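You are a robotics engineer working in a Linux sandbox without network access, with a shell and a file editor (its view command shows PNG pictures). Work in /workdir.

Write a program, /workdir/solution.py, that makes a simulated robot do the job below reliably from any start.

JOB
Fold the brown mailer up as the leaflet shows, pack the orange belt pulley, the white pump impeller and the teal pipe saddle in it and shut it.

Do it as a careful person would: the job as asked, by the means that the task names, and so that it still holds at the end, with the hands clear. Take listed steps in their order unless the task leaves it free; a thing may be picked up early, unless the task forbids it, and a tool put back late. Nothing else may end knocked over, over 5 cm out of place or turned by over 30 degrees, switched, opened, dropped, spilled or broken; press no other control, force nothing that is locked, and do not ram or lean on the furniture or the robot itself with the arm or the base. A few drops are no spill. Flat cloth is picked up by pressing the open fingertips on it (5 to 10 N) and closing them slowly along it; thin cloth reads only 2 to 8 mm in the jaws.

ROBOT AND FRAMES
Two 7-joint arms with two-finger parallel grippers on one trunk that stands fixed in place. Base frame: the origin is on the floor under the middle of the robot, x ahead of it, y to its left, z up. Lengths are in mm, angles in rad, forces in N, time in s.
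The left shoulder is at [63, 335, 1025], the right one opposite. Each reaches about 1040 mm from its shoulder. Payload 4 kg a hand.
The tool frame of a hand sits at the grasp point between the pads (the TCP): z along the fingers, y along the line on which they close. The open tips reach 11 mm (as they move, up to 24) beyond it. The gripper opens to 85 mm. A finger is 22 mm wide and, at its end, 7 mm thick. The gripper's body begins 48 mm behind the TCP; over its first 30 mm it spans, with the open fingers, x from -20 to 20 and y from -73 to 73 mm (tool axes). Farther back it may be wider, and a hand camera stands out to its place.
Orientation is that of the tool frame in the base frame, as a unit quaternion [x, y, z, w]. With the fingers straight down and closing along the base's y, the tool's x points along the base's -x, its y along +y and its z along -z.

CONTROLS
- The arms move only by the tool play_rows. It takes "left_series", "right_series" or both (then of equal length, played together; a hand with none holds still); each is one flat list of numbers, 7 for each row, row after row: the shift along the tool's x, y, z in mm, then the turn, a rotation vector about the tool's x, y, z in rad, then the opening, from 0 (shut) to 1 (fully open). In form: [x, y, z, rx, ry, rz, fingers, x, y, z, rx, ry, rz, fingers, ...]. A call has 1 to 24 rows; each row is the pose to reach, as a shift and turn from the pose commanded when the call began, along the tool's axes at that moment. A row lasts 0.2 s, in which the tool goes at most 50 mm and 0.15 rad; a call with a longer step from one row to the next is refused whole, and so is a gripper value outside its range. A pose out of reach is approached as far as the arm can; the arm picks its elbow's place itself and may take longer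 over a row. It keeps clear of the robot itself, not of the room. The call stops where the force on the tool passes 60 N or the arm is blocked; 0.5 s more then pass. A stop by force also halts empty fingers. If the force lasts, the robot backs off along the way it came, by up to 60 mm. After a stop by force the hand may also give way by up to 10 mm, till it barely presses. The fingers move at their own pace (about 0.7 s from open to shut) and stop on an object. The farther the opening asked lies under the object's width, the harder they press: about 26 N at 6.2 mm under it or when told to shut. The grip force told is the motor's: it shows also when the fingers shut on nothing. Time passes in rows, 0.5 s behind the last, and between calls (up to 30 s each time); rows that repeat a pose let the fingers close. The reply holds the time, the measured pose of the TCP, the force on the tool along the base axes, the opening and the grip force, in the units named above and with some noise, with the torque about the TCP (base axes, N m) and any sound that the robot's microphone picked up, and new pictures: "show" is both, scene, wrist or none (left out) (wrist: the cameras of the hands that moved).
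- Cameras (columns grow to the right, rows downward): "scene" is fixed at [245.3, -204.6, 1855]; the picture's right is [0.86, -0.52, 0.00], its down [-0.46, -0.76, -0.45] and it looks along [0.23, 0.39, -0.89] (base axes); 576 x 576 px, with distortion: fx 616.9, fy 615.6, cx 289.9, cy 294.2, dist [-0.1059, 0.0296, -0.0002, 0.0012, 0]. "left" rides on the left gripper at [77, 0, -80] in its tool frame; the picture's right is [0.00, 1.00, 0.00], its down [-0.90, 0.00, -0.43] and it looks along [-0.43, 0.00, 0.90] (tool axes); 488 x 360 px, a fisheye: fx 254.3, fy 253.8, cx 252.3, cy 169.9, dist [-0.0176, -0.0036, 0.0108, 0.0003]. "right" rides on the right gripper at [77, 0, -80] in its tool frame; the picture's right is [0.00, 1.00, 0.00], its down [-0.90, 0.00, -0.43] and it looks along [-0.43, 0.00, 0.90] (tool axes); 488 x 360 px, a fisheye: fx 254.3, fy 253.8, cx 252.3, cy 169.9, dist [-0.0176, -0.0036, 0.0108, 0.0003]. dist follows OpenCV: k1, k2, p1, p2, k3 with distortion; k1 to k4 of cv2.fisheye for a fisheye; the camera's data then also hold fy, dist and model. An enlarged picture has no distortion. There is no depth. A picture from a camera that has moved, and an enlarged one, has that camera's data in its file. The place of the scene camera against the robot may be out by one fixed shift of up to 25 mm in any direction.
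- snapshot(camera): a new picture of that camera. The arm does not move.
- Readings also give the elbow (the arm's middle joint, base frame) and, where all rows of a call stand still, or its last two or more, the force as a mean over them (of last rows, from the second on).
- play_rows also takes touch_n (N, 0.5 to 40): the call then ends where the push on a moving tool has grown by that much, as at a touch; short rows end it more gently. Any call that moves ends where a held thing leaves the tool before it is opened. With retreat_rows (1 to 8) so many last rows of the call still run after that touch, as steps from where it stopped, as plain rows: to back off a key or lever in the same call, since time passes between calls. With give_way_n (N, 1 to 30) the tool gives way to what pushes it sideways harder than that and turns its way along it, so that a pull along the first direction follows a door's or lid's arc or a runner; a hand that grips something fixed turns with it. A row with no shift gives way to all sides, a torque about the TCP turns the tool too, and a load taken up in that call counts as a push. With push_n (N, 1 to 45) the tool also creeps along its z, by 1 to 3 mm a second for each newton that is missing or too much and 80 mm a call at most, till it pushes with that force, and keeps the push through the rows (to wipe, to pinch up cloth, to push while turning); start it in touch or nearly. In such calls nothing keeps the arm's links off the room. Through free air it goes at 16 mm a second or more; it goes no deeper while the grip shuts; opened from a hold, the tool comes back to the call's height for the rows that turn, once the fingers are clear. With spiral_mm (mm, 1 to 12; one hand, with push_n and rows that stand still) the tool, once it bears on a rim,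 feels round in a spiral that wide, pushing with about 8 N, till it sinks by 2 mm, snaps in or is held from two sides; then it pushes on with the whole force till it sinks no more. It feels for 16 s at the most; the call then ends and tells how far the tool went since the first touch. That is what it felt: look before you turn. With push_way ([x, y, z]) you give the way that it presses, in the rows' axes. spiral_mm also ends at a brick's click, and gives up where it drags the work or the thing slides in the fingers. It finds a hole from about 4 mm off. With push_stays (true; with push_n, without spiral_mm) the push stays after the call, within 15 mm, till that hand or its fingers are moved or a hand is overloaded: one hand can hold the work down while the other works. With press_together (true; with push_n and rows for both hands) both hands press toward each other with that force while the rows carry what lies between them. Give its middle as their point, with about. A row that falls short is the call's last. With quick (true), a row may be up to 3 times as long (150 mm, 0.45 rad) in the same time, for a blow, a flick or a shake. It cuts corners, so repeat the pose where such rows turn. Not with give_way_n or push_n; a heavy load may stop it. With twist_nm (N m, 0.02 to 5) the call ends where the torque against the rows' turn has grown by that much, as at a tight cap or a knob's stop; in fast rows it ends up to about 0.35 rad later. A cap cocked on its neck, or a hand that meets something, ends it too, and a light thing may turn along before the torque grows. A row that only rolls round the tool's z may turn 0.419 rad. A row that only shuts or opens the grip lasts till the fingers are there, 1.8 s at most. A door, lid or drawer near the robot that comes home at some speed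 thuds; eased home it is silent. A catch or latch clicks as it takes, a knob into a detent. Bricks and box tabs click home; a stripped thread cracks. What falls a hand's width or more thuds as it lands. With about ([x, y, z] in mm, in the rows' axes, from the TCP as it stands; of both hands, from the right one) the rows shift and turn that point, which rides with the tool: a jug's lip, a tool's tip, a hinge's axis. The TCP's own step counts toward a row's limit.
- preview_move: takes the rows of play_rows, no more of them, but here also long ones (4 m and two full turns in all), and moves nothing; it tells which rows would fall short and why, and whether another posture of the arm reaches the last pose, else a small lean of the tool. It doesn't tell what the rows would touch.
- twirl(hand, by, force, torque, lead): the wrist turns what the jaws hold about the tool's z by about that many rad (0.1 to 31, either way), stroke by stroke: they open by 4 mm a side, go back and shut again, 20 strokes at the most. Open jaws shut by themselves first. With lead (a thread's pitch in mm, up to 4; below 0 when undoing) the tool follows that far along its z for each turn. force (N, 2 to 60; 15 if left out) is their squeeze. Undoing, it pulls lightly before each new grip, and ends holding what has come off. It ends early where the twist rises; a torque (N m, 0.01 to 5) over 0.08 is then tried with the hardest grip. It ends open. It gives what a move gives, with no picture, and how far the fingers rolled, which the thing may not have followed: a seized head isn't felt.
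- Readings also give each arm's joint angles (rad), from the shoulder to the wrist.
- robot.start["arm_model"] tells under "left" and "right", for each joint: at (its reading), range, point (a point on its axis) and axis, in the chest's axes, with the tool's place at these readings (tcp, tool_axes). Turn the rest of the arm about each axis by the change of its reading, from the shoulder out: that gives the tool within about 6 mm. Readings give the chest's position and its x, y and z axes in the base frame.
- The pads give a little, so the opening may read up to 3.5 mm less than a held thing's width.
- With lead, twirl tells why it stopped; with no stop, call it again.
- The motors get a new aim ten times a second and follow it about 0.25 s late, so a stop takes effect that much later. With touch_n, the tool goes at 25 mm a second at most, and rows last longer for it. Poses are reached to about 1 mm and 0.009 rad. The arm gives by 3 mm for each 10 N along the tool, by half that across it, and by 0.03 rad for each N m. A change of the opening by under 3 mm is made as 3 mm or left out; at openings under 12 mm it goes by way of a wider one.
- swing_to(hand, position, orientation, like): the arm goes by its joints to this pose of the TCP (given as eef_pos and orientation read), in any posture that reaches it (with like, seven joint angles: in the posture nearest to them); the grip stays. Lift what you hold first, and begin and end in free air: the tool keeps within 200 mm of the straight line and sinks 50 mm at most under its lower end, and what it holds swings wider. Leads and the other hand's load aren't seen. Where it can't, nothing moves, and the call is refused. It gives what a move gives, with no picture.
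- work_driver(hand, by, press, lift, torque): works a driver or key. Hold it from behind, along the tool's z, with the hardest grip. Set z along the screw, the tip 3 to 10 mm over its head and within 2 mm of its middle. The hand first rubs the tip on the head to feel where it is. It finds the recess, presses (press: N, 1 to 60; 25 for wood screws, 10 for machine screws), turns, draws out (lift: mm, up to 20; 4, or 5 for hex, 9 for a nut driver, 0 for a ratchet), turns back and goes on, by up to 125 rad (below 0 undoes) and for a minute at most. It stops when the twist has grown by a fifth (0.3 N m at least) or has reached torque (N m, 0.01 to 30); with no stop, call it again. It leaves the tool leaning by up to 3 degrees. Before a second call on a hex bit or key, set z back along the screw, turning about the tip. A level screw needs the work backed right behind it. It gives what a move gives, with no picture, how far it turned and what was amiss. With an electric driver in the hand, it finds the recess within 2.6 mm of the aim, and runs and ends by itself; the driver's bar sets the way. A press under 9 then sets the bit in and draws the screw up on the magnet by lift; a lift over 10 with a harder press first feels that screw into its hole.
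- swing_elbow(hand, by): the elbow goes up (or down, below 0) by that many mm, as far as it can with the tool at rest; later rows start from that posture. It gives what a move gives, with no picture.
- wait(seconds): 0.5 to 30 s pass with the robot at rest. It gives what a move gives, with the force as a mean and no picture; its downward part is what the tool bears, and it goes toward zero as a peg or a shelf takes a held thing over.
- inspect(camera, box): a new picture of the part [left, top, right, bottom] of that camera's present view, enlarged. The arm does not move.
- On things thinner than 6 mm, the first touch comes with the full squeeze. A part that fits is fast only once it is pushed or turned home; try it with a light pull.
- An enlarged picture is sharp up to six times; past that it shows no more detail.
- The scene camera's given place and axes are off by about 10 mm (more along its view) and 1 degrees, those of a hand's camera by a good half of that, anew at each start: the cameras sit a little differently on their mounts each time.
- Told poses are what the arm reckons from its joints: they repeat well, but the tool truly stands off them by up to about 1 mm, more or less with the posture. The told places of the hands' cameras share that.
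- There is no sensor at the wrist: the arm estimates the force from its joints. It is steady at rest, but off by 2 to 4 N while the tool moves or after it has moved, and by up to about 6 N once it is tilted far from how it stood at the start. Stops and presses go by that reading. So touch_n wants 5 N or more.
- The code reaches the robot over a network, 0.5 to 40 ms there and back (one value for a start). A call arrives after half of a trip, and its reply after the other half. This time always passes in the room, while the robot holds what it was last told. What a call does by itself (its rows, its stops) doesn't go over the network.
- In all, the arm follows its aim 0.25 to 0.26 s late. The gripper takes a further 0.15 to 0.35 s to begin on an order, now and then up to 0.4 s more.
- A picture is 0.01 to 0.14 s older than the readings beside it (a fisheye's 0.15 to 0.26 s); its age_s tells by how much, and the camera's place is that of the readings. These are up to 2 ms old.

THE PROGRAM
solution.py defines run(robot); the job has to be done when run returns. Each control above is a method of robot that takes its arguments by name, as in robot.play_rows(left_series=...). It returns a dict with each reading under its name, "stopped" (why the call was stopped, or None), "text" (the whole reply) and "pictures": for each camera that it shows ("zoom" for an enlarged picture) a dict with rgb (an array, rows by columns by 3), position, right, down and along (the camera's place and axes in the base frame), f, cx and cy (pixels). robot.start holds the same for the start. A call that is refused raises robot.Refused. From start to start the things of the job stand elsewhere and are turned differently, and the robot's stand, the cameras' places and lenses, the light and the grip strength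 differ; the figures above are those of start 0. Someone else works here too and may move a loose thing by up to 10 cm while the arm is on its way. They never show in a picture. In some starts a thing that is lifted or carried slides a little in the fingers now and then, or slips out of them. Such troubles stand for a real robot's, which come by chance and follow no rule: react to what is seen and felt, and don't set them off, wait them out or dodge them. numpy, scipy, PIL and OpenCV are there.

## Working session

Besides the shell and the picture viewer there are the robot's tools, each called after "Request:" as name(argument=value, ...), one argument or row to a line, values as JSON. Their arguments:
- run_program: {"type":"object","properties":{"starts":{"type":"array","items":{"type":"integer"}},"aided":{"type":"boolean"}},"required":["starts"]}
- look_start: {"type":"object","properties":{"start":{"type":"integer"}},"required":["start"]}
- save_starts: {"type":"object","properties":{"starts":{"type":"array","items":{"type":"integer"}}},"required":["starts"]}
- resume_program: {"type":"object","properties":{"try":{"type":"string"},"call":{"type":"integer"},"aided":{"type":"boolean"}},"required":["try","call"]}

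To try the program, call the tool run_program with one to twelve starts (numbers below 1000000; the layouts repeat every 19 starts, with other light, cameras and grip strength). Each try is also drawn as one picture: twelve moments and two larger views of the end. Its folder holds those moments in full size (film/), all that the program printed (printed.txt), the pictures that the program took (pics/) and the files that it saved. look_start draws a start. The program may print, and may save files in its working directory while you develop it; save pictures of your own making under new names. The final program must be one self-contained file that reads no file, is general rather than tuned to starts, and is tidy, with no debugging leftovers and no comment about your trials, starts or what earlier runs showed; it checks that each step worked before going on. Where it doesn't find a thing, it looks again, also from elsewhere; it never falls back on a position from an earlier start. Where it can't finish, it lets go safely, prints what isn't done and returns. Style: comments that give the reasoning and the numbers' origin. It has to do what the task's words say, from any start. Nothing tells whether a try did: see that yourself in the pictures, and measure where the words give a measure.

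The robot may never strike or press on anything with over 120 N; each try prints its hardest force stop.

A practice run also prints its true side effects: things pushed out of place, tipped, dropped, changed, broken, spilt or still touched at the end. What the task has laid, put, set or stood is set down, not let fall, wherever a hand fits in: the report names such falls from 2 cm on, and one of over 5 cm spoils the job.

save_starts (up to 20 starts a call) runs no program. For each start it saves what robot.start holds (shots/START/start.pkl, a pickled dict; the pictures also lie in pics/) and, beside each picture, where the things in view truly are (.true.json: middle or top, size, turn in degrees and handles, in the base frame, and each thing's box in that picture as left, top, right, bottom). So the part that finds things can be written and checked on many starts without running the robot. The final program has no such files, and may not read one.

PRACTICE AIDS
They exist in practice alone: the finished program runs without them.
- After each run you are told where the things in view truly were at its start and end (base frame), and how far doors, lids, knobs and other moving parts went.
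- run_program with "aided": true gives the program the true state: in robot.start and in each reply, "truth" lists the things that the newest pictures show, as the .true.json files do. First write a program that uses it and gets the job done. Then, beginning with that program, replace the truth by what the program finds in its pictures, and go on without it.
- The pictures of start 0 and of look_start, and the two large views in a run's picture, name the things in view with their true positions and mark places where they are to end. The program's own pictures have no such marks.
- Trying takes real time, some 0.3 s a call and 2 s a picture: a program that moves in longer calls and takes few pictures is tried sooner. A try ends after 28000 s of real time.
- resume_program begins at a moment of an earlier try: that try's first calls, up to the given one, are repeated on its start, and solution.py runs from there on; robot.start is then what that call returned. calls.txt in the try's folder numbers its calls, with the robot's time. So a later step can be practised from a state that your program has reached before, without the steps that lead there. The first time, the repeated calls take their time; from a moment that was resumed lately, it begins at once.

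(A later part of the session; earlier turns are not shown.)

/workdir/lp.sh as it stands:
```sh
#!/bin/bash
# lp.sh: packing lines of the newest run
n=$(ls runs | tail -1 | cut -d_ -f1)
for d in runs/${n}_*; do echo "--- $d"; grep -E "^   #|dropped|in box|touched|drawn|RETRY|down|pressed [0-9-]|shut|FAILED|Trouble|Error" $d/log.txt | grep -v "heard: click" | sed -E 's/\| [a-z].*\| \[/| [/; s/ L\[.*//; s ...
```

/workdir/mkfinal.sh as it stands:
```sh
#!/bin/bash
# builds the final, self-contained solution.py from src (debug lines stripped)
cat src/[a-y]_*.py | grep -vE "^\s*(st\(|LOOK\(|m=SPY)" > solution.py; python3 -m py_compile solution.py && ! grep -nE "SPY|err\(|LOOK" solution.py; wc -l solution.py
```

```bash
cd /workdir; cat src/g_walls.py src/h_sides.py
```

```text
    # ---- the front wall
    # Flat card gives no hold, so the blank is slid until its front wall stands 24 mm over the
    # table's edge, where a finger gets under it.

    @staticmethod
    def cage(box, spots, wider=0.0, z=-1.5):
        """Shut fingertips in two cut-outs of the blank. They have to bear on the table, or the
        card would slip under them."""
        poses = {}
        for hand, (u, v) in spots.items():
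            aside = np.sign(v) * wider * (abs(v) < 100)
            poses[hand] = box.pose((SIDE[hand] * (u + wider), v + aside, z))
        return poses

    def plan_drag(self):
        """The cut-outs and the way to the edge that leave most room to the blank and the arms. The
        notches hold it best; the corners beside the ears are nearer, but leave 4 degrees of play."""
        notch, front, rear = (123.5, 124.5), (143.6, -65.5), (143.6, 65.5)
        plans = []
        for y in range(100, 320, 20):
            goal = self.square_at(self.edge + LID_V - 24, y)
            later = self.want({"right": [self.front_grip(goal)], "left": [self.floor_hold(goal)]})
            for bulge in ((0, 0), (0, 40), (0, 80), (0, -40), (-30, 0), (30, 0), (-30, 60), (30, 60)):
                way = [self.box.between(goal, k).moved(np.array([*bulge, 0]) * np.sin(np.pi * k))
                       for k in np.linspace(0, 1, 11)]
                drawback = later + self.crowding(way[1:]) + 0.03 * (abs(y - 170) + np.hypot(*bulge))
                for rank, spots in enumerate(({"right": notch, "left": notch}, {"right": front, "left": rear})):
                    cages = [self.cage(box, spots, 12, z) for box in way[::2] for z in (0, 170)]
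                    off_table = max(self.edge + 15 - pose.tip[0] for cage in cages for pose in cage.values())
                    want = self.want({hand: [cage[hand] for cage in cages] for hand in SIDE})
                    plans.append((drawback + want + 2 * max(off_table, 0) + 14 * rank, spots, way))
        return min(plans, key=lambda plan: plan[0])[1:]

    def bring_to_edge(self):
        hands = self.hands
        spots, way = self.plan_drag()
        for hand in SIDE:
            self.ready(hand, *[self.cage(box, spots)[hand] for box in way[::5]])
        for _ in range(5):
            hands.go({hand: [pose] for hand, pose in self.cage(self.box, spots, 12, 170).items()}, step=40)
            planned = self.box
            self.look(*SIDE)
            overhang = self.edge - self.box.at(38, -LID_V, 0)[0]
            if 16 < overhang < min(45, self.edge - NEAREST_RIM) and abs(self.box.yaw - SQUARE) < 5:
                return
            spots, way = self.plan_drag()
            if np.linalg.norm(self.box.origin - planned.origin) > 15:
                continue                 # it has been moved: look again from the new place
            hands.go({hand: [pose.back(170), pose.back(15)]
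                      for hand, pose in self.cage(self.box, spots, 12).items()}, step=40)
            cages = [self.cage(self.box, spots, 12)] + [self.cage(box, spots) for box in way]
            cages.append(self.cage(way[-1], spots, 8, 0))
            hands.go({hand: [cage[hand] for cage in cages] for hand in SIDE}, step=9)
            self.box = way[-1]
        raise Trouble("the blank was not brought to the table's edge")

    @staticmethod
    def along_front(box, angle, aslant):
        """Axes of a hand whose jaws fit a front wall at this angle. It slants to the right in
        the wall's plane, and its camera is on the left."""
        return turn(box.axes[:, 0] * (90 - angle) * DEG) @ box.attitude(aslant, 0, 180)

    def front_grip(self, box):
        return Pose(box.bent({"front": FIRST_GRIP}).on("front", 38, 32 - LID_V),
                    self.along_front(box, FIRST_GRIP, 19))

    @staticmethod
    def floor_hold(box):
        return box.pose((-30, 10, CARD), 8, 135)

    def raise_front_wall(self):
        """The left hand presses the floor down; the right lifts the wall on one finger and takes
        it. True if it is in the jaws."""
        hands, box = self.hands, self.box
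        axes, hold = self.front_grip(box).axes, self.floor_hold(box)
        across = box.bent({"front": FIRST_GRIP}).frame("front")[0][:, 2]

        def under(angle, deep, gap):
            rim = box.bent({"front": angle}).on("front", 38, -LID_V, -CARD / 2)
            return Pose(rim + np.cross(across, box.axes[:, 0]) * deep + across * gap / 2, axes, gap)

        # The finger draws out a little as it lifts, so that friction helps and does not jam the rim.
        # It starts no deeper than 20 mm, as the arm keeps 6 mm over the top of the robot's own base.
        lifting = [under(*stage) for stage in np.linspace((0, 20, 82), (FIRST_GRIP, 15, 22), 12)]
        later = self.place_for_back_wall()
        self.ready("right", lifting[0], *[self.walked(later, self.front_grip(later), *angles)
                                        for angles in ((0, FIRST_GRIP), (70, 92), WALK, (0, 90))])
        hands.move("left", hold.back(60), hold.back(8))
        hands.move("left", hold.moved(-8 * UP), step=5)
        start = lifting[0].moved(-7 * box.axes[:, 1])
        hands.move("right", start.back(40).raised(box.origin[2] + 110), start.back(40), step=40)
        hands.move("right", start, step=8, roughly=True)
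        hands.move("right", *lifting, under(FIRST_GRIP, 32, 16), step=8)
        hands.move("right", self.front_grip(box), step=3)
        hands.jaws("right", 0)
        hands.move("left", hold.back(30), box.pose((-150, 60, 170), 25, 170))
        held = hands.holds_card("right")
        if held:
            self.box = box.bent({"front": FIRST_GRIP})
        else:
            self.let_go("right")
        self.look("left", creases=["front"])
        return held

    def take_front_wall(self):
        for _ in range(3):
            self.bring_to_edge()
            if self.raise_front_wall():
                return
        raise Trouble("the front wall is not in the jaws")

    # ---- the back wall

    def carry(self, hand, goal):
        """Slide the mailer over the table by the wall that the hand holds."""
        grip = self.hands.aim[hand]
        self.hands.move(hand, *[grip.riding(self.box, self.box.between(goal, k)) for k in (0.5, 1)], step=12)
        self.box = goal

    @staticmethod
    def walked(box, grip, floor, wall):
        """The grip on the front wall, with the floor turned up about the back crease and the
        wall at an angle to the table."""
        axis = -box.axes[:, 0]
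        grip = grip.hinged(box.at(0, -FLOOR_V, CARD / 2), axis, wall - floor - FIRST_GRIP)
        return grip.hinged(box.at(0, FLOOR_V, CARD / 2), axis, floor)

    @staticmethod
    def tuck_hold(box):
        return box.pose((-35, 240, CARD), 25, 170)

    def find_place(self, places, poses, points=RIM):
        """The best of some places (x, y, drawback) to slide the mailer to, for the poses that the
        hands will need there."""
        def drawback(place):
            goal = self.square_at(*place[:2])
            way = [self.box.between(goal, k) for k in (0.25, 0.5, 0.75, 1)]
            return place[2] + self.crowding(way, points) + self.want(poses(goal))

        return self.square_at(*min(places, key=drawback)[:2])

    def place_for_back_wall(self):
        """Near enough for the right arm, but with the back crease still on the table."""
        def poses(box):
            grip = self.front_grip(box)
            return {"right": [grip, self.walked(box, grip, *WALK)], "left": [self.tuck_hold(box)]}

        nearest = max(300, self.edge - 10)
        return self.find_place([(nearest + x, self.box.origin[1] + y, 0.02 * abs(x - 30) + 0.03 * abs(y))
                                for x in range(0, 100, 15) for y in range(-100, 101, 20)], poses)

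    def fold_back_wall(self):
        """No finger gets under the back wall, so it is held down and the floor is turned over
        it. A crease keeps 0.55 of its bend, and at 140 degrees the ears meet the sides."""
        hands, (top, slant) = self.hands, WALK
        self.carry("right", self.place_for_back_wall())
        box, grip, hold = self.box, hands.aim["right"], self.tuck_hold(self.box)
        hands.move("left", hold.back(100), hold.back(10))
        hands.move("left", hold.moved(-7 * UP), step=5)
        hands.move("right", *[self.walked(box, grip, a, np.interp(a, [0, top], [FIRST_GRIP, slant]))
                              for a in span(0, top, 6)], step=10)
        st('walk')
        hands.wait(5)
        # The left hand lets go once the floor is well past upright, and cannot tip back again.
        back = [self.walked(box, grip, a, np.interp(a, [0, 68, 92], [91, 102, slant])) for a in range(132, -1, -6)]
        hands.move("right", *back[:11], step=10)
        st('back')
        hands.move("left", hold.back(30), hold.back(30).moved(box.axes @ [-200, 0, 100]))
        hands.move("right", *back[11:], step=10)
        self.box = box.bent({"front": 90, "back": 70})

    # ---- the ears and the sides
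    # One hand holds the front wall upright, and the mailer with it; the other folds at its own side.

    def make_room_for_sides(self):
        swept = np.vstack([RIM[np.abs(RIM[:, 1]) < 55],
                           [(s * u, v, 0) for s in (1, -1) for u, v in ((270, 15), (270, -15), (100, 170))]])

        def poses(box):
            ends = {hand: [box.pose((s * 60, 0, 25), 12, -90), box.pose((s * 262, 0, 12), 55, mirrored(hand, 0))]
                    for hand, s in SIDE.items()}
            ends["right"].append(self.lowered(box, self.upright_grip(box, "right"))[-1])
            return ends

        self.carry("right", self.find_place(
            [(x, y, 0.1 * abs(x - 450) + 0.03 * abs(y - 160))
             for x in range(405, 500, 15) for y in range(60, 340, 10)], poses, swept))

    @staticmethod
    def behind_back_wall(box, hand, angle):
        """The finger comes in from the side, under the lid, and moves to the middle as the wall
        goes over, where its push does not twist the mailer."""
        u, height, lean, toward = (np.interp(angle, [92, 135], ends)
                                   for ends in ([66, 10], [50, 61], [55, 30], [22, 70]))
        return box.bent({"back": angle}).behind(
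            "back", SIDE[hand] * u, FLOOR_V + height, box.attitude(lean, mirrored(hand, toward), 90))

    @staticmethod
    def lowered(box, grip):
        """The way of a hand that takes the upright front wall down to 50 degrees."""
        return [grip.hinged(box.at(0, -FLOOR_V, CARD / 2), box.axes[:, 0], a) for a in span(0, 40, 8)]

    def overbend_back_wall(self):
        """To stand upright later, the wall has to go past 150 degrees once. That bends its ears
        back and takes about 25 N, for which the arm gives by 15 degrees."""
        hands = self.hands

        def pushed(first, last):
            return [self.behind_back_wall(self.box, "left", a) for a in span(first, last, 8)]

        self.peek("left", 90, pushed(50, 170) + pushed(170, 60), ["back"])
        if self.box.angles["back"] < 45:
            raise Trouble("the back wall has not come up")
        lowered = self.lowered(self.box, hands.aim["right"])
        start = pushed(self.box.angles["back"] - 14, 90)[0]
        hands.go({"right": lowered, "left": [start.moved(self.box.axes @ [-90, 20, 0])]})
        hands.move("left", start, step=25)
        hands.move("left", *pushed(self.box.angles["back"] - 14, 170), step=8)
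        hands.wait(6)
        st('overbent')
        # The ears now stand back, so the hand leaves behind them.
        hands.move("left", *pushed(170, 70), step=8)
        st('released')
        behind = hands.aim["left"].moved(self.box.axes @ [0, 30, -15])
        hands.go({"right": lowered[::-1], "left": [behind, behind.moved(self.box.axes @ [-110, 0, 0])]}, step=25)
        self.box = self.box.bent({"back": 76, "lid": -6, "left back ear": -18, "right back ear": -18})

    @staticmethod
    def upright_grip(box, hand):
        """Slanted outward, to leave the middle to the other hand. Both cameras are on the left,
        far from the wrists' stops."""
        u, aslant = (32, 28) if hand == "right" else (-49, 27)
        return box.pose((u, -FLOOR_V, 41), aslant, mirrored(hand, 0), 180)

    def hand_over(self, hand):
        """The front wall would spring back, so the other hand lets go only when this one holds."""
        hands, other = self.hands, OTHER[hand]
        grip = self.upright_grip(self.box, hand).jaws(32)
        self.ready(hand, grip)
        hands.move(hand, grip.back(110), step=40)
        hands.move(hand, grip, step=15)
        hands.jaws(hand, 0)
        if not hands.holds_card(hand):
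            raise Trouble("the front wall is not in the jaws")
        self.let_go(other)

    def let_go(self, hand):
        self.hands.jaws(hand, max(30, self.hands.width(hand)), loose=True)
        self.hands.move(hand, self.hands.aim[hand].back(110), loose=True)
        self.retire(hand)

    def fold_ears(self, hand):
        """Each ear is pushed round to 160 degrees and springs back to about 92."""
        hands, s = self.hands, SIDE[hand]
        walls = {f"{hand} front ear": -FLOOR_V - 14, f"{hand} back ear": FLOOR_V + 14}

        def pushing(name, angle):
            return self.box.bent({name: angle}).behind(
                name, s * (EAR_U + 38), walls[name], self.box.attitude(55, mirrored(hand, 0), 90))

        self.peek(hand, 90, [pushing(name, a) for name in walls for a in (-20, 160, 65)],
                  ["back", "lid", f"{hand} back ear"])
        st('peek '+err(self))
        aside = self.box.axes @ [s * 48, 0, 15]
        for _ in self.until_folded(hand, list(walls), 60, ["back", "lid"]):
            for name in walls:
                first = min(self.box.angles[name], 20) - 20
                hands.move(hand, pushing(name, first).moved(aside), step=40)
                hands.move(hand, *[pushing(name, a) for a in span(first, 160, 10)], step=10)
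                hands.wait(4)
                hands.move(hand, *[pushing(name, a) for a in span(160, 65, 10)],
                           pushing(name, 65).moved(aside), step=10)
                self.box = self.box.bent({name: 91})

    def nudge_back_wall(self, hand):
        """Friction holds a crease anywhere within 7 degrees of its rest. The back wall is set to the
        upper end, or its ear would prop up the side wall's top."""
        hands, aside = self.hands, self.box.axes @ [SIDE[hand] * 90, 10, 0]
        way = [self.behind_back_wall(self.box, hand, a) for a in span(60, 92, 8)]
        hands.move(hand, self.box.pose((SIDE[hand] * 180, 10, 50), 55, mirrored(hand, 0), 90),
                   way[0].moved(aside), way[0], step=25)
        hands.move(hand, *way, step=6)
        st('nudged')
        hands.wait(2)
        hands.move(hand, *way[:1:-1], step=4)
        hands.move(hand, way[2].moved(aside), step=25)
        self.box = self.box.bent({"back": 86})

    def side_axes(self, hand, lean):
        """Leaning outward, or else 12 degrees to the front to clear the lid."""
        forward = turn(self.box.axes[:, 0] * np.interp(lean, [0, 55], [12, 0]) * DEG)
        return forward @ self.box.attitude(lean, mirrored(hand, 0), -90)

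    def finger(self, hand, u, z, lean, gap=0.0):
        """The pose with the outer finger's end at (u, z), halfway along the hand's side."""
        inward = self.box.axes @ [-SIDE[hand] * np.cos(lean * DEG), 0, np.sin(lean * DEG)]
        return Pose(self.box.at(SIDE[hand] * u, 0, z) + inward * gap / 2, self.side_axes(hand, lean), gap)

    def curl_side(self, hand):
        """An open finger would be folded in by the stiff new creases, so the shut tip breaks them first."""
        hands, s, holder = self.hands, SIDE[hand], OTHER[hand]
        outer, top, inner = (f"{hand} {name}" for name in ("outer", "top", "inner"))

        def finger(*place):
            return self.finger(hand, *place)

        def curling(a, b, c, r, lean):
            return self.box.bent({outer: a, top: b, inner: c}).behind(
                inner, s * (INNER_U + r), 0, self.side_axes(hand, lean))

        self.peek(hand, -90, [finger(262, 12, 55), finger(47, 109, 55), finger(45, 40, 15), finger(47, 109, 55),
                              finger(150, 50, 55), finger(70, 76, 50), finger(62, 40, 0), finger(84, 14, 0)],
                  ["back", "lid"])
        st('peek '+err(self))
        box, grip = self.box, hands.aim[holder]

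        def rolled(angle):
            return grip.hinged(box.at(-s * FLOOR_U, 0, CARD / 2), -s * box.axes[:, 1], angle)

        # The holder rolls the mailer a little, so that a finger gets under the side. At this lean
        # the knuckle stays 30 mm over the table, clear of the parts.
        hands.go({hand: [finger(262, 90, 45), finger(258, 20, 50)], holder: [grip, rolled(12)]}, step=35)
        st('rolled')
        hands.move(hand, finger(214, 20, 50), step=15)
        hands.go({hand: [finger(210, 35, 55), curling(20, 12, 10, 50, 55)], holder: [rolled(6), grip]}, step=8)
        curl = [(35, 15, 12, 49, 55), (50, 19, 15, 48, 55), (70, 24, 19, 46, 55), (90, 30, 24, 45, 55),
                (90, 50, 40, 44, 40), (90, 65, 52, 44, 25), (90, 80, 62, 44, 15)]
        hands.move(hand, *[curling(*stage) for stage in curl], step=11)
        st('curled')
        hands.wait(3)
        hands.move(hand, *[curling(*stage) for stage in (curl[-2], curl[-3], (75, 40, 35, 44, 55))], step=17)

    def lock_side(self, hand):
        """Roll the side over the ears and send its tab home. True if it clicked."""
        hands, s, clicks = self.hands, SIDE[hand], self.hands.clicks

        def finger(*place):
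            return self.finger(hand, *place)

        def raising(angle, r, gap, lean):
            point = self.box.bent({f"{hand} outer": angle}).on(f"{hand} outer", s * (FLOOR_U + r), 0, -2.7)
            u, _, z = self.box.local(point)
            return finger(s * u, z, lean, gap)

        hands.move(hand, finger(130, 125, 55), finger(185, 125, 55), raising(28, 120, 64, 55), step=17)
        # The outer finger stands the wall up; the inner one comes down on the flap and draws it in.
        hands.move(hand, *[raising(*stage) for stage in (
            (30, 80, 70, 55), (35, 52, 70, 55), (50, 50, 70, 55), (65, 50, 70, 55), (75, 48, 70, 50),
            (85, 48, 70, 50), (91, 48, 70, 50), (91, 44, 64, 25), (91, 38, 56, 0))], step=8, loose=True)
        st('l0')
        # The tab rubs over the floor on its way to the slot, and jams unless pushed from close by.
        hands.move(hand, *[finger(91, z, 0, gap) for gap, z in (
            (50, 33), (44, 27), (44, 23), (37, 18), (31, 14), (31, 13), (26, 13), (22, 13), (18, 13), (14, 13))],
            step=6, loose=True)
        for _ in range(4):
            hands.move(hand, finger(90, 14, 0, 14), loose=True)
            hands.move(hand, *[finger(90, 14, 0, 10).jaws(0)] * 6, loose=True)
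            st('shut')
            if hands.width(hand) < 12:
                break
            hands.jaws(hand, hands.width(hand) + 4, loose=True)
        hands.jaws(hand, 30, loose=True)
        hands.move(hand, hands.aim[hand].back(90), loose=True)
        above = Pose(self.box.at(s * 84, -5, 100), self.side_axes(hand, 0))
        hands.move(hand, above, above, above, above.moved(-22 * UP), loose=True)
        hands.move(hand, *[above.moved(-38 * UP)] * 2, step=3, loose=True)
        st('pressed')
        hands.move(hand, above.moved(30 * UP), loose=True)
        return hands.clicks > clicks

    def fold_side(self, hand):
        self.curl_side(hand)
        if not any(self.lock_side(hand) for _ in range(3)):
            raise Trouble(f"the {hand} side wall's tab did not click")
        self.box = self.box.bent({f"{hand} outer": 90, f"{hand} top": 93, f"{hand} inner": 87, "back": 89})

    @staticmethod
    def side_grip(box, hand):
        """Leaning forward, clear of the lid's wing."""
        return box.pose((SIDE[hand] * 85, -15, 46), 25, -90, -90)

    def take_side(self, hand):
        hands = self.hands
        for _ in range(3):
            self.peek(hand, -90, [self.side_grip(self.box, hand)], ["lid"])
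            grip = self.side_grip(self.box, hand).jaws(34)
            hands.move(hand, grip.back(90), grip.back(45))
            if not hands.move(hand, grip, step=5, touch_n=15):
                hands.jaws(hand, 0)
            if hands.holds_card(hand, INNER_U - TOP_U + CARD):
                return
            self.let_go(hand)
        raise Trouble("the side wall is not in the jaws")
```

```bash
cd /workdir && ./mkfinal.sh && md5sum solution.py && cp solution.py solution_109.py && python3 - <<'EOF'
import random,glob
used={int(d.split('start')[1]) for d in glob.glob('/workdir/runs/*start*')}
random.seed(109); out=[]
L=list(range(19)); random.shuffle(L)
for l in L+L[:5]:
    while True:
        s=random.randrange(50000)*19+l
        if s not in used: break
    out.append(s)
print(out[:12],out[12:])
EOF
```

```text
1689 solution.py
75fa2d4a5ae94cc4d608df70597b4944  solution.py
[383753, 906750, 682466, 642962, 394337, 81747, 650053, 215776, 782633, 10942, 907417, 419865] [774935, 252491, 170980, 745196, 901754, 224036, 504477, 825427, 828888, 554824, 179666, 527603]
```

Request:
run_program(
  starts=[383753,906750,682466,642962,394337,81747,650053,215776,782633,10942,907417,419865],
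)

```text
start 383753: the program ran to its end; ended at 856 s after 401 calls; force stops 0; side effects: none; picture: runs/109_start383753/film.png
truly, at the start (base frame, mm): brown mailer middle [385.0, 143.0, 741.0], turned -36.0 degrees; orange belt pulley middle [521.0, -115.0, 752.0], turned -172.0 degrees; brown mailer inside top [388.0, 147.0, 743.0], turned -36.0 degrees; white pump impeller middle [530.0, -185.0, 752.0], turned -172.0 degrees; teal pipe saddle middle [539.0, -254.0, 752.0], turned -172.0 degrees; grey order tray middle [530.0, -185.0, 744.0], turned -172.0 degrees; brown mailer back wall middle [436.0, 212.0, 741.0], turned to -0.0 degrees (shut 90.0, open 0.0); brown mailer right back ear middle [522.0, 147.0, 741.0], turned to 0.0 degrees (shut 90.0, open 0.0); brown mailer right outer wall middle [484.0, 70.0, 741.0], turned to -0.0 degrees (shut 90.0, open 0.0); brown mailer right wall top middle [514.0, 48.0, 741.0], turned to -0.0 degrees (shut 90.0, open 0.0); brown mailer front wall middle [335.0, 75.0, 741.0], turned to 0.0 degrees (shut 90.0, open 0.0); brown mailer right front ear middle [422.0, 12.0, 741.0], turned to -0.0 degrees (shut 90.0, open 0.0); brown mailer lid middle [486.0, 280.0, 741.0], turned to -0.0 degrees (shut 90.0, open 0.0); brown mailer right lid wing middle [568.0, 218.0, 741.0], turned to 0.0 degrees (shut 90.0, open 0.0); brown mailer right inner wall middle [543.0, 27.0, 741.0], turned to -0.0 degrees (shut 90.0, open 0.0); brown mailer left back ear middle [349.0, 275.0, 741.0], turned to 0.0 degrees (shut 90.0, open 0.0)
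truly, at the end (base frame, mm): brown mailer middle [482.0, 105.0, 741.0], turned -91.0 degrees; orange belt pulley middle [496.0, 61.0, 751.0], turned -150.0 degrees; brown mailer inside top [486.0, 105.0, 743.0], turned -91.0 degrees; teal pipe saddle middle [468.0, 104.0, 751.0], turned -92.0 degrees; grey order tray middle [530.0, -185.0, 744.0], turned -172.0 degrees; blue cloth middle [619.0, 565.0, 761.0], its own corners [[537.0, 589.0, 741.0], [544.0, 477.0, 747.0], [694.0, 600.0, 741.0], [602.0, 624.0, 762.0]], 24% lying open; brown mailer left wall top middle [484.0, 190.0, 809.0], turned to 93.2 degrees (shut 90.0, open 0.0); brown mailer right wall top middle [479.0, 20.0, 810.0], turned to 89.5 degrees (shut 90.0, open 0.0); brown mailer left outer wall middle [484.0, 194.0, 776.0], turned to 89.6 degrees (shut 90.0, open 0.0); brown mailer right outer wall middle [479.0, 17.0, 776.0], turned to 89.6 degrees (shut 90.0, open 0.0); brown mailer left lid wing middle [486.0, 182.0, 782.0], turned to 89.4 degrees (shut 90.0, open 0.0); brown mailer right lid wing middle [482.0, 28.0, 782.0], turned to 89.1 degrees (shut 90.0, open 0.0); brown mailer right front ear middle [450.0, 21.0, 774.0], turned to 89.4 degrees (shut 90.0, open 0.0); brown mailer right inner wall middle [479.0, 24.0, 776.0], turned to 89.9 degrees (shut 90.0, open 0.0); brown mailer left inner wall middle [484.0, 186.0, 776.0], turned to 86.1 degrees (shut 90.0, open 0.0)
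truly, parts that move: brown mailer back wall turns from 90 (shut) to 0 (open) degrees: -0 at the start, -0 to 153.7 on the way, 91.1 at the end; brown mailer right back ear turns from 90 (shut) to 0 (open) degrees: 0 at the start, -48.5 to 155.5 on the way, 89.4 at the end; brown mailer right outer wall turns from 90 (shut) to 0 (open) degrees: -0 at the start, -0.2 to 90.4 on the way, 89.6 at the end; brown mailer right wall top turns from 90 (shut) to 0 (open) degrees: -0 at the start, -0 to 97.8 on the way, 89.5 at the end; brown mailer front wall turns from 90 (shut) to 0 (open) degrees: 0 at the start, -17.2 to 91.1 on the way, 89.3 at the end; brown mailer right front ear turns from 90 (shut) to 0 (open) degrees: -0 at the start, -0 to 157.1 on the way, 89.4 at the end; brown mailer lid turns from 90 (shut) to 0 (open) degrees: -0 at the start, -30.4 to 91.5 on the way, 91.4 at the end; brown mailer right lid wing turns from 90 (shut) to 0 (open) degrees: 0 at the start, -9.6 to 152.3 on the way, 89.1 at the end
The mailer is folded, packed and shut.

start 906750: the program ran to its end; ended at 893 s after 459 calls; force stops 0; side effects: none; picture: runs/109_start906750/film.png
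truly, at the start (base frame, mm): brown mailer middle [502.0, 78.0, 741.0], turned -108.0 degrees; orange belt pulley middle [444.0, -357.0, 752.0], turned -32.0 degrees; brown mailer inside top [506.0, 76.0, 743.0], turned -108.0 degrees; white pump impeller middle [481.0, -298.0, 752.0], turned -32.0 degrees; teal pipe saddle middle [518.0, -239.0, 752.0], turned -32.0 degrees; grey order tray middle [481.0, -298.0, 744.0], turned -32.0 degrees; brown mailer front wall middle [421.0, 103.0, 741.0], turned to 0.0 degrees (shut 90.0, open 0.0); brown mailer left front ear middle [454.0, 206.0, 741.0], turned to -0.0 degrees (shut 90.0, open 0.0); brown mailer left outer wall middle [539.0, 194.0, 741.0], turned to -0.0 degrees (shut 90.0, open 0.0); brown mailer right front ear middle [389.0, 0.0, 741.0], turned to -0.0 degrees (shut 90.0, open 0.0); brown mailer back wall middle [583.0, 52.0, 741.0], turned to -0.0 degrees (shut 90.0, open 0.0); brown mailer right outer wall middle [465.0, -39.0, 741.0], turned to -0.0 degrees (shut 90.0, open 0.0); brown mailer left wall top middle [550.0, 230.0, 741.0], turned to -0.0 degrees (shut 90.0, open 0.0); brown mailer left back ear middle [614.0, 155.0, 741.0], turned to 0.0 degrees (shut 90.0, open 0.0); brown mailer left inner wall middle [561.0, 265.0, 741.0], turned to -0.0 degrees (shut 90.0, open 0.0); brown mailer right wall top middle [454.0, -75.0, 741.0], turned to -0.0 degrees (shut 90.0, open 0.0)
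truly, at the end (base frame, mm): brown mailer middle [482.0, 120.0, 742.0], turned -89.0 degrees; orange belt pulley middle [454.0, -352.0, 752.0], turned -33.0 degrees; brown mailer inside top [486.0, 120.0, 743.0], turned -89.0 degrees; white pump impeller middle [481.0, -298.0, 752.0], turned -32.0 degrees; teal pipe saddle middle [518.0, -239.0, 752.0], turned -32.0 degrees; brown mailer tuck flap middle [561.0, 121.0, 937.0], turned to -1.0 degrees (shut 90.0, open 0.0); brown mailer lid middle [544.0, 121.0, 858.0], turned to -10.8 degrees (shut 90.0, open 0.0); brown mailer left lid wing middle [545.0, 223.0, 858.0], turned to -4.2 degrees (shut 90.0, open 0.0); brown mailer left wall top middle [481.0, 205.0, 809.0], turned to 94.9 degrees (shut 90.0, open 0.0); brown mailer right lid wing middle [545.0, 19.0, 858.0], turned to 0.5 degrees (shut 90.0, open 0.0); brown mailer back wall middle [534.0, 121.0, 776.0], turned to 89.2 degrees (shut 90.0, open 0.0); brown mailer right wall top middle [482.0, 35.0, 809.0], turned to 92.2 degrees (shut 90.0, open 0.0); brown mailer left inner wall middle [481.0, 202.0, 776.0], turned to 84.5 degrees (shut 90.0, open 0.0); brown mailer left back ear middle [510.0, 206.0, 774.0], turned to 89.4 degrees (shut 90.0, open 0.0); brown mailer left outer wall middle [481.0, 209.0, 776.0], turned to 89.6 degrees (shut 90.0, open 0.0); brown mailer front wall middle [430.0, 120.0, 775.0], turned to 89.3 degrees (shut 90.0, open 0.0)
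truly, parts that move: brown mailer front wall turns from 90 (shut) to 0 (open) degrees: 0 at the start, -16.3 to 90.6 on the way, 89.3 at the end; brown mailer left front ear turns from 90 (shut) to 0 (open) degrees: -0 at the start, -0 to 154.4 on the way, 89.4 at the end; brown mailer left outer wall turns from 90 (shut) to 0 (open) degrees: -0 at the start, -0 to 90.3 on the way, 89.6 at the end; brown mailer right front ear turns from 90 (shut) to 0 (open) degrees: -0 at the start, -0 to 156.8 on the way, 89.4 at the end; brown mailer back wall turns from 90 (shut) to 0 (open) degrees: -0 at the start, -0.2 to 153.1 on the way, 89.2 at the end; brown mailer right outer wall turns from 90 (shut) to 0 (open) degrees: -0 at the start, -0.2 to 90.4 on the way, 89.6 at the end; brown mailer left wall top turns from 90 (shut) to 0 (open) degrees: -0 at the start, -0 to 98.5 on the way, 94.9 at the end; brown mailer left back ear turns from 90 (shut) to 0 (open) degrees: 0 at the start, -46.2 to 158 on the way, 89.4 at the end
orange belt pulley: the mailer does not look as it should
orange belt pulley: the mailer does not look as it should
orange belt pulley: the mailer does not look as it should
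orange belt pulley: the mailer does not look as it should
orange belt pulley: the mailer does not look as it should
orange belt pulley: the mailer does not look as it should
Stopped: the orange belt pulley was lost again and again. Not done: pack the orange belt pulley; pack the white pump impeller; pack the teal pipe saddle; fold its tuck and wings; shut it.
The right hand could not get right away: 1.0011764705882353 is not a number from 0 to 1

start 682466: the program ran to its end; ended at 848 s after 393 calls; force stops 0; side effects: none; picture: runs/109_start682466/film.png
truly, at the start (base frame, mm): brown mailer middle [444.0, 212.0, 741.0], turned -93.0 degrees; orange belt pulley middle [442.0, -139.0, 752.0], turned -95.0 degrees; brown mailer inside top [448.0, 212.0, 743.0], turned -93.0 degrees; white pump impeller middle [512.0, -145.0, 752.0], turned -95.0 degrees; teal pipe saddle middle [581.0, -152.0, 752.0], turned -95.0 degrees; grey order tray middle [512.0, -145.0, 744.0], turned -95.0 degrees; brown mailer left outer wall middle [449.0, 334.0, 741.0], turned to -0.0 degrees (shut 90.0, open 0.0); brown mailer left back ear middle [533.0, 316.0, 741.0], turned to 0.0 degrees (shut 90.0, open 0.0); brown mailer back wall middle [529.0, 208.0, 741.0], turned to -0.0 degrees (shut 90.0, open 0.0); brown mailer left wall top middle [451.0, 372.0, 741.0], turned to -0.0 degrees (shut 90.0, open 0.0); brown mailer left front ear middle [365.0, 323.0, 741.0], turned to -0.0 degrees (shut 90.0, open 0.0); brown mailer front wall middle [359.0, 216.0, 741.0], turned to 0.0 degrees (shut 90.0, open 0.0); brown mailer left inner wall middle [453.0, 408.0, 741.0], turned to -0.0 degrees (shut 90.0, open 0.0); brown mailer left lid wing middle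 [617.0, 306.0, 741.0], turned to 0.0 degrees (shut 90.0, open 0.0); brown mailer lid middle [613.0, 204.0, 741.0], turned to -0.0 degrees (shut 90.0, open 0.0); brown mailer right back ear middle [523.0, 101.0, 741.0], turned to 0.0 degrees (shut 90.0, open 0.0)
truly, at the end (base frame, mm): brown mailer middle [484.0, 107.0, 741.0], turned -91.0 degrees; orange belt pulley middle [501.0, 65.0, 751.0], turned -64.0 degrees; brown mailer inside top [488.0, 107.0, 743.0], turned -91.0 degrees; teal pipe saddle middle [455.0, 108.0, 752.0], turned 90.0 degrees; grey order tray middle [512.0, -145.0, 744.0], turned -95.0 degrees; brown mailer right wall top middle [482.0, 22.0, 809.0], turned to 90.9 degrees (shut 90.0, open 0.0); brown mailer left wall top middle [485.0, 192.0, 809.0], turned to 92.9 degrees (shut 90.0, open 0.0); blue cloth middle [713.0, 615.0, 763.0], its own corners [[637.0, 639.0, 741.0], [644.0, 526.0, 747.0], [791.0, 649.0, 741.0], [698.0, 677.0, 758.0]], 21% lying open; brown mailer right outer wall middle [482.0, 19.0, 776.0], turned to 89.6 degrees (shut 90.0, open 0.0); brown mailer left outer wall middle [485.0, 196.0, 776.0], turned to 89.6 degrees (shut 90.0, open 0.0); brown mailer right lid wing middle [484.0, 30.0, 782.0], turned to 89.1 degrees (shut 90.0, open 0.0); brown mailer right front ear middle [453.0, 23.0, 774.0], turned to 89.4 degrees (shut 90.0, open 0.0); brown mailer right inner wall middle [482.0, 26.0, 776.0], turned to 88.5 degrees (shut 90.0, open 0.0); brown mailer left lid wing middle [487.0, 184.0, 782.0], turned to 89.7 degrees (shut 90.0, open 0.0); brown mailer left inner wall middle [485.0, 188.0, 776.0], turned to 86.4 degrees (shut 90.0, open 0.0)
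truly, parts that move: brown mailer left outer wall turns from 90 (shut) to 0 (open) degrees: -0 at the start, -0 to 90.4 on the way, 89.6 at the end; brown mailer left back ear turns from 90 (shut) to 0 (open) degrees: 0 at the start, -51 to 157.3 on the way, 89.5 at the end; brown mailer back wall turns from 90 (shut) to 0 (open) degrees: -0 at the start, -0.2 to 154.4 on the way, 91.1 at the end; brown mailer left wall top turns from 90 (shut) to 0 (open) degrees: -0 at the start, -0 to 98.9 on the way, 92.9 at the end; brown mailer left front ear turns from 90 (shut) to 0 (open) degrees: -0 at the start, -0 to 157.5 on the way, 89.4 at the end; brown mailer front wall turns from 90 (shut) to 0 (open) degrees: 0 at the start, -16.5 to 90.8 on the way, 89.3 at the end; brown mailer left inner wall turns from 90 (shut) to 0 (open) degrees: -0 at the start, -0 to 109.6 on the way, 86.4 at the end; brown mailer left lid wing turns from 90 (shut) to 0 (open) degrees: 0 at the start, 0 to 153.4 on the way, 89.7 at the end
The mailer is folded, packed and shut.

start 642962: the program ran to its end; ended at 858 s after 399 calls; force stops 0; side effects: none; picture: runs/109_start642962/film.png
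truly, at the start (base frame, mm): brown mailer middle [477.0, 189.0, 741.0], turned -72.0 degrees; orange belt pulley middle [555.0, -273.0, 752.0], turned -44.0 degrees; brown mailer inside top [481.0, 190.0, 743.0], turned -72.0 degrees; white pump impeller middle [604.0, -223.0, 752.0], turned -44.0 degrees; teal pipe saddle middle [652.0, -173.0, 752.0], turned -44.0 degrees; brown mailer back wall middle [558.0, 216.0, 741.0], turned to -0.0 degrees (shut 90.0, open 0.0); brown mailer right back ear middle [591.0, 113.0, 741.0], turned to 0.0 degrees (shut 90.0, open 0.0); brown mailer right outer wall middle [516.0, 73.0, 741.0], turned to -0.0 degrees (shut 90.0, open 0.0); brown mailer front wall middle [396.0, 162.0, 741.0], turned to 0.0 degrees (shut 90.0, open 0.0); brown mailer right wall top middle [528.0, 37.0, 741.0], turned to -0.0 degrees (shut 90.0, open 0.0); brown mailer right front ear middle [431.0, 60.0, 741.0], turned to -0.0 degrees (shut 90.0, open 0.0); brown mailer lid middle [638.0, 242.0, 741.0], turned to -0.0 degrees (shut 90.0, open 0.0); brown mailer left back ear middle [523.0, 318.0, 741.0], turned to 0.0 degrees (shut 90.0, open 0.0); brown mailer left outer wall middle [439.0, 305.0, 741.0], turned to -0.0 degrees (shut 90.0, open 0.0); brown mailer right lid wing middle [670.0, 145.0, 741.0], turned to 0.0 degrees (shut 90.0, open 0.0); brown mailer right inner wall middle [539.0, 3.0, 741.0], turned to -0.0 degrees (shut 90.0, open 0.0)
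truly, at the end (base frame, mm): brown mailer middle [480.0, 108.0, 741.0], turned -91.0 degrees; orange belt pulley middle [496.0, 68.0, 751.0], turned 11.0 degrees; brown mailer inside top [484.0, 108.0, 743.0], turned -91.0 degrees; teal pipe saddle middle [454.0, 110.0, 751.0], turned 89.0 degrees; grey order tray middle [604.0, -223.0, 744.0], turned -44.0 degrees; brown mailer left wall top middle [482.0, 193.0, 809.0], turned to 92.8 degrees (shut 90.0, open 0.0); brown mailer right wall top middle [478.0, 23.0, 809.0], turned to 91.0 degrees (shut 90.0, open 0.0); brown mailer left outer wall middle [482.0, 196.0, 776.0], turned to 89.6 degrees (shut 90.0, open 0.0); brown mailer left lid wing middle [483.0, 185.0, 783.0], turned to 89.2 degrees (shut 90.0, open 0.0); brown mailer right outer wall middle [478.0, 19.0, 776.0], turned to 89.6 degrees (shut 90.0, open 0.0); brown mailer left inner wall middle [482.0, 189.0, 776.0], turned to 86.6 degrees (shut 90.0, open 0.0); brown mailer right lid wing middle [480.0, 31.0, 783.0], turned to 89.1 degrees (shut 90.0, open 0.0); brown mailer right inner wall middle [479.0, 27.0, 776.0], turned to 88.4 degrees (shut 90.0, open 0.0); blue cloth middle [763.0, 615.0, 763.0], its own corners [[687.0, 639.0, 741.0], [694.0, 526.0, 747.0], [841.0, 649.0, 741.0], [748.0, 677.0, 758.0]], 21% lying open; brown mailer lid middle [481.0, 108.0, 808.0], turned to 90.3 degrees (shut 90.0, open 0.0)
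truly, parts that move: brown mailer back wall turns from 90 (shut) to 0 (open) degrees: -0 at the start, -1.8 to 154.2 on the way, 91.1 at the end; brown mailer right back ear turns from 90 (shut) to 0 (open) degrees: 0 at the start, -50.1 to 155.8 on the way, 89.4 at the end; brown mailer right outer wall turns from 90 (shut) to 0 (open) degrees: -0 at the start, -0.1 to 90.4 on the way, 89.6 at the end; brown mailer front wall turns from 90 (shut) to 0 (open) degrees: 0 at the start, -15.1 to 91.3 on the way, 89.2 at the end; brown mailer right wall top turns from 90 (shut) to 0 (open) degrees: -0 at the start, -0 to 97.6 on the way, 91 at the end; brown mailer right front ear turns from 90 (shut) to 0 (open) degrees: -0 at the start, -0 to 155.6 on the way, 89.4 at the end; brown mailer lid turns from 90 (shut) to 0 (open) degrees: -0 at the start, -31.2 to 90.4 on the way, 90.3 at the end; brown mailer left back ear turns from 90 (shut) to 0 (open) degrees: 0 at the start, -50.1 to 156.9 on the way, 89.5 at the end
The mailer is folded, packed and shut.

start 394337: the program ran to its end; ended at 882 s after 426 calls; force stops 0; side effects: none; picture: runs/109_start394337/film.png
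truly, at the start (base frame, mm): brown mailer middle [450.0, 6.0, 741.0], turned -118.0 degrees; orange belt pulley middle [615.0, -310.0, 752.0], turned 89.0 degrees; brown mailer inside top [453.0, 4.0, 743.0], turned -118.0 degrees; white pump impeller middle [545.0, -309.0, 752.0], turned 89.0 degrees; teal pipe saddle middle [475.0, -307.0, 752.0], turned 89.0 degrees; grey order tray middle [545.0, -309.0, 744.0], turned 89.0 degrees; brown mailer front wall middle [374.0, 46.0, 741.0], turned to 0.0 degrees (shut 90.0, open 0.0); brown mailer right front ear middle [325.0, -50.0, 741.0], turned to -0.0 degrees (shut 90.0, open 0.0); brown mailer right outer wall middle [392.0, -102.0, 741.0], turned to -0.0 degrees (shut 90.0, open 0.0); brown mailer left front ear middle [426.0, 141.0, 741.0], turned to -0.0 degrees (shut 90.0, open 0.0); brown mailer right wall top middle [375.0, -135.0, 741.0], turned to -0.0 degrees (shut 90.0, open 0.0); brown mailer left outer wall middle [507.0, 114.0, 741.0], turned to -0.0 degrees (shut 90.0, open 0.0); brown mailer back wall middle [525.0, -34.0, 741.0], turned to -0.0 degrees (shut 90.0, open 0.0); brown mailer right lid wing middle [551.0, -163.0, 741.0], turned to 0.0 degrees (shut 90.0, open 0.0); brown mailer right back ear middle [474.0, -128.0, 741.0], turned to 0.0 degrees (shut 90.0, open 0.0); brown mailer right inner wall middle [358.0, -167.0, 741.0], turned to -0.0 degrees (shut 90.0, open 0.0)
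truly, at the end (base frame, mm): brown mailer middle [482.0, 120.0, 741.0], turned -91.0 degrees; orange belt pulley middle [498.0, 79.0, 751.0], turned 143.0 degrees; teal pipe saddle middle [468.0, 120.0, 751.0], turned -92.0 degrees; grey order tray middle [545.0, -309.0, 744.0], turned 89.0 degrees; blue cloth middle [664.0, 515.0, 763.0], its own corners [[587.0, 539.0, 741.0], [594.0, 426.0, 747.0], [741.0, 549.0, 741.0], [648.0, 577.0, 758.0]], 21% lying open; brown mailer left wall top middle [483.0, 205.0, 809.0], turned to 92.9 degrees (shut 90.0, open 0.0); brown mailer right wall top middle [480.0, 34.0, 810.0], turned to 90.1 degrees (shut 90.0, open 0.0); brown mailer left outer wall middle [483.0, 208.0, 776.0], turned to 89.6 degrees (shut 90.0, open 0.0); brown mailer right outer wall middle [480.0, 31.0, 776.0], turned to 89.6 degrees (shut 90.0, open 0.0); brown mailer right lid wing middle [482.0, 42.0, 782.0], turned to 89.1 degrees (shut 90.0, open 0.0); brown mailer left lid wing middle [485.0, 196.0, 782.0], turned to 90.1 degrees (shut 90.0, open 0.0); brown mailer right inner wall middle [480.0, 38.0, 776.0], turned to 89.3 degrees (shut 90.0, open 0.0)
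truly, parts that move: brown mailer front wall turns from 90 (shut) to 0 (open) degrees: 0 at the start, -15.8 to 90.9 on the way, 89.3 at the end; brown mailer right front ear turns from 90 (shut) to 0 (open) degrees: -0 at the start, -0 to 156.1 on the way, 89.4 at the end; brown mailer right outer wall turns from 90 (shut) to 0 (open) degrees: -0 at the start, -0.1 to 90.4 on the way, 89.6 at the end; brown mailer left front ear turns from 90 (shut) to 0 (open) degrees: -0 at the start, -0 to 154 on the way, 89.4 at the end; brown mailer right wall top turns from 90 (shut) to 0 (open) degrees: -0 at the start, -0 to 98.2 on the way, 90.1 at the end; brown mailer left outer wall turns from 90 (shut) to 0 (open) degrees: -0 at the start, -0 to 90.4 on the way, 89.6 at the end; brown mailer back wall turns from 90 (shut) to 0 (open) degrees: -0 at the start, -0 to 153 on the way, 91.1 at the end; brown mailer right lid wing turns from 90 (shut) to 0 (open) degrees: 0 at the start, -9.8 to 149.5 on the way, 89.1 at the end
white pump impeller: the white pump impeller is not in the jaws
The mailer is folded, packed and shut.

start 81747: the program ran to its end; ended at 875 s after 406 calls; force stops 0; side effects: none; picture: runs/109_start81747/film.png
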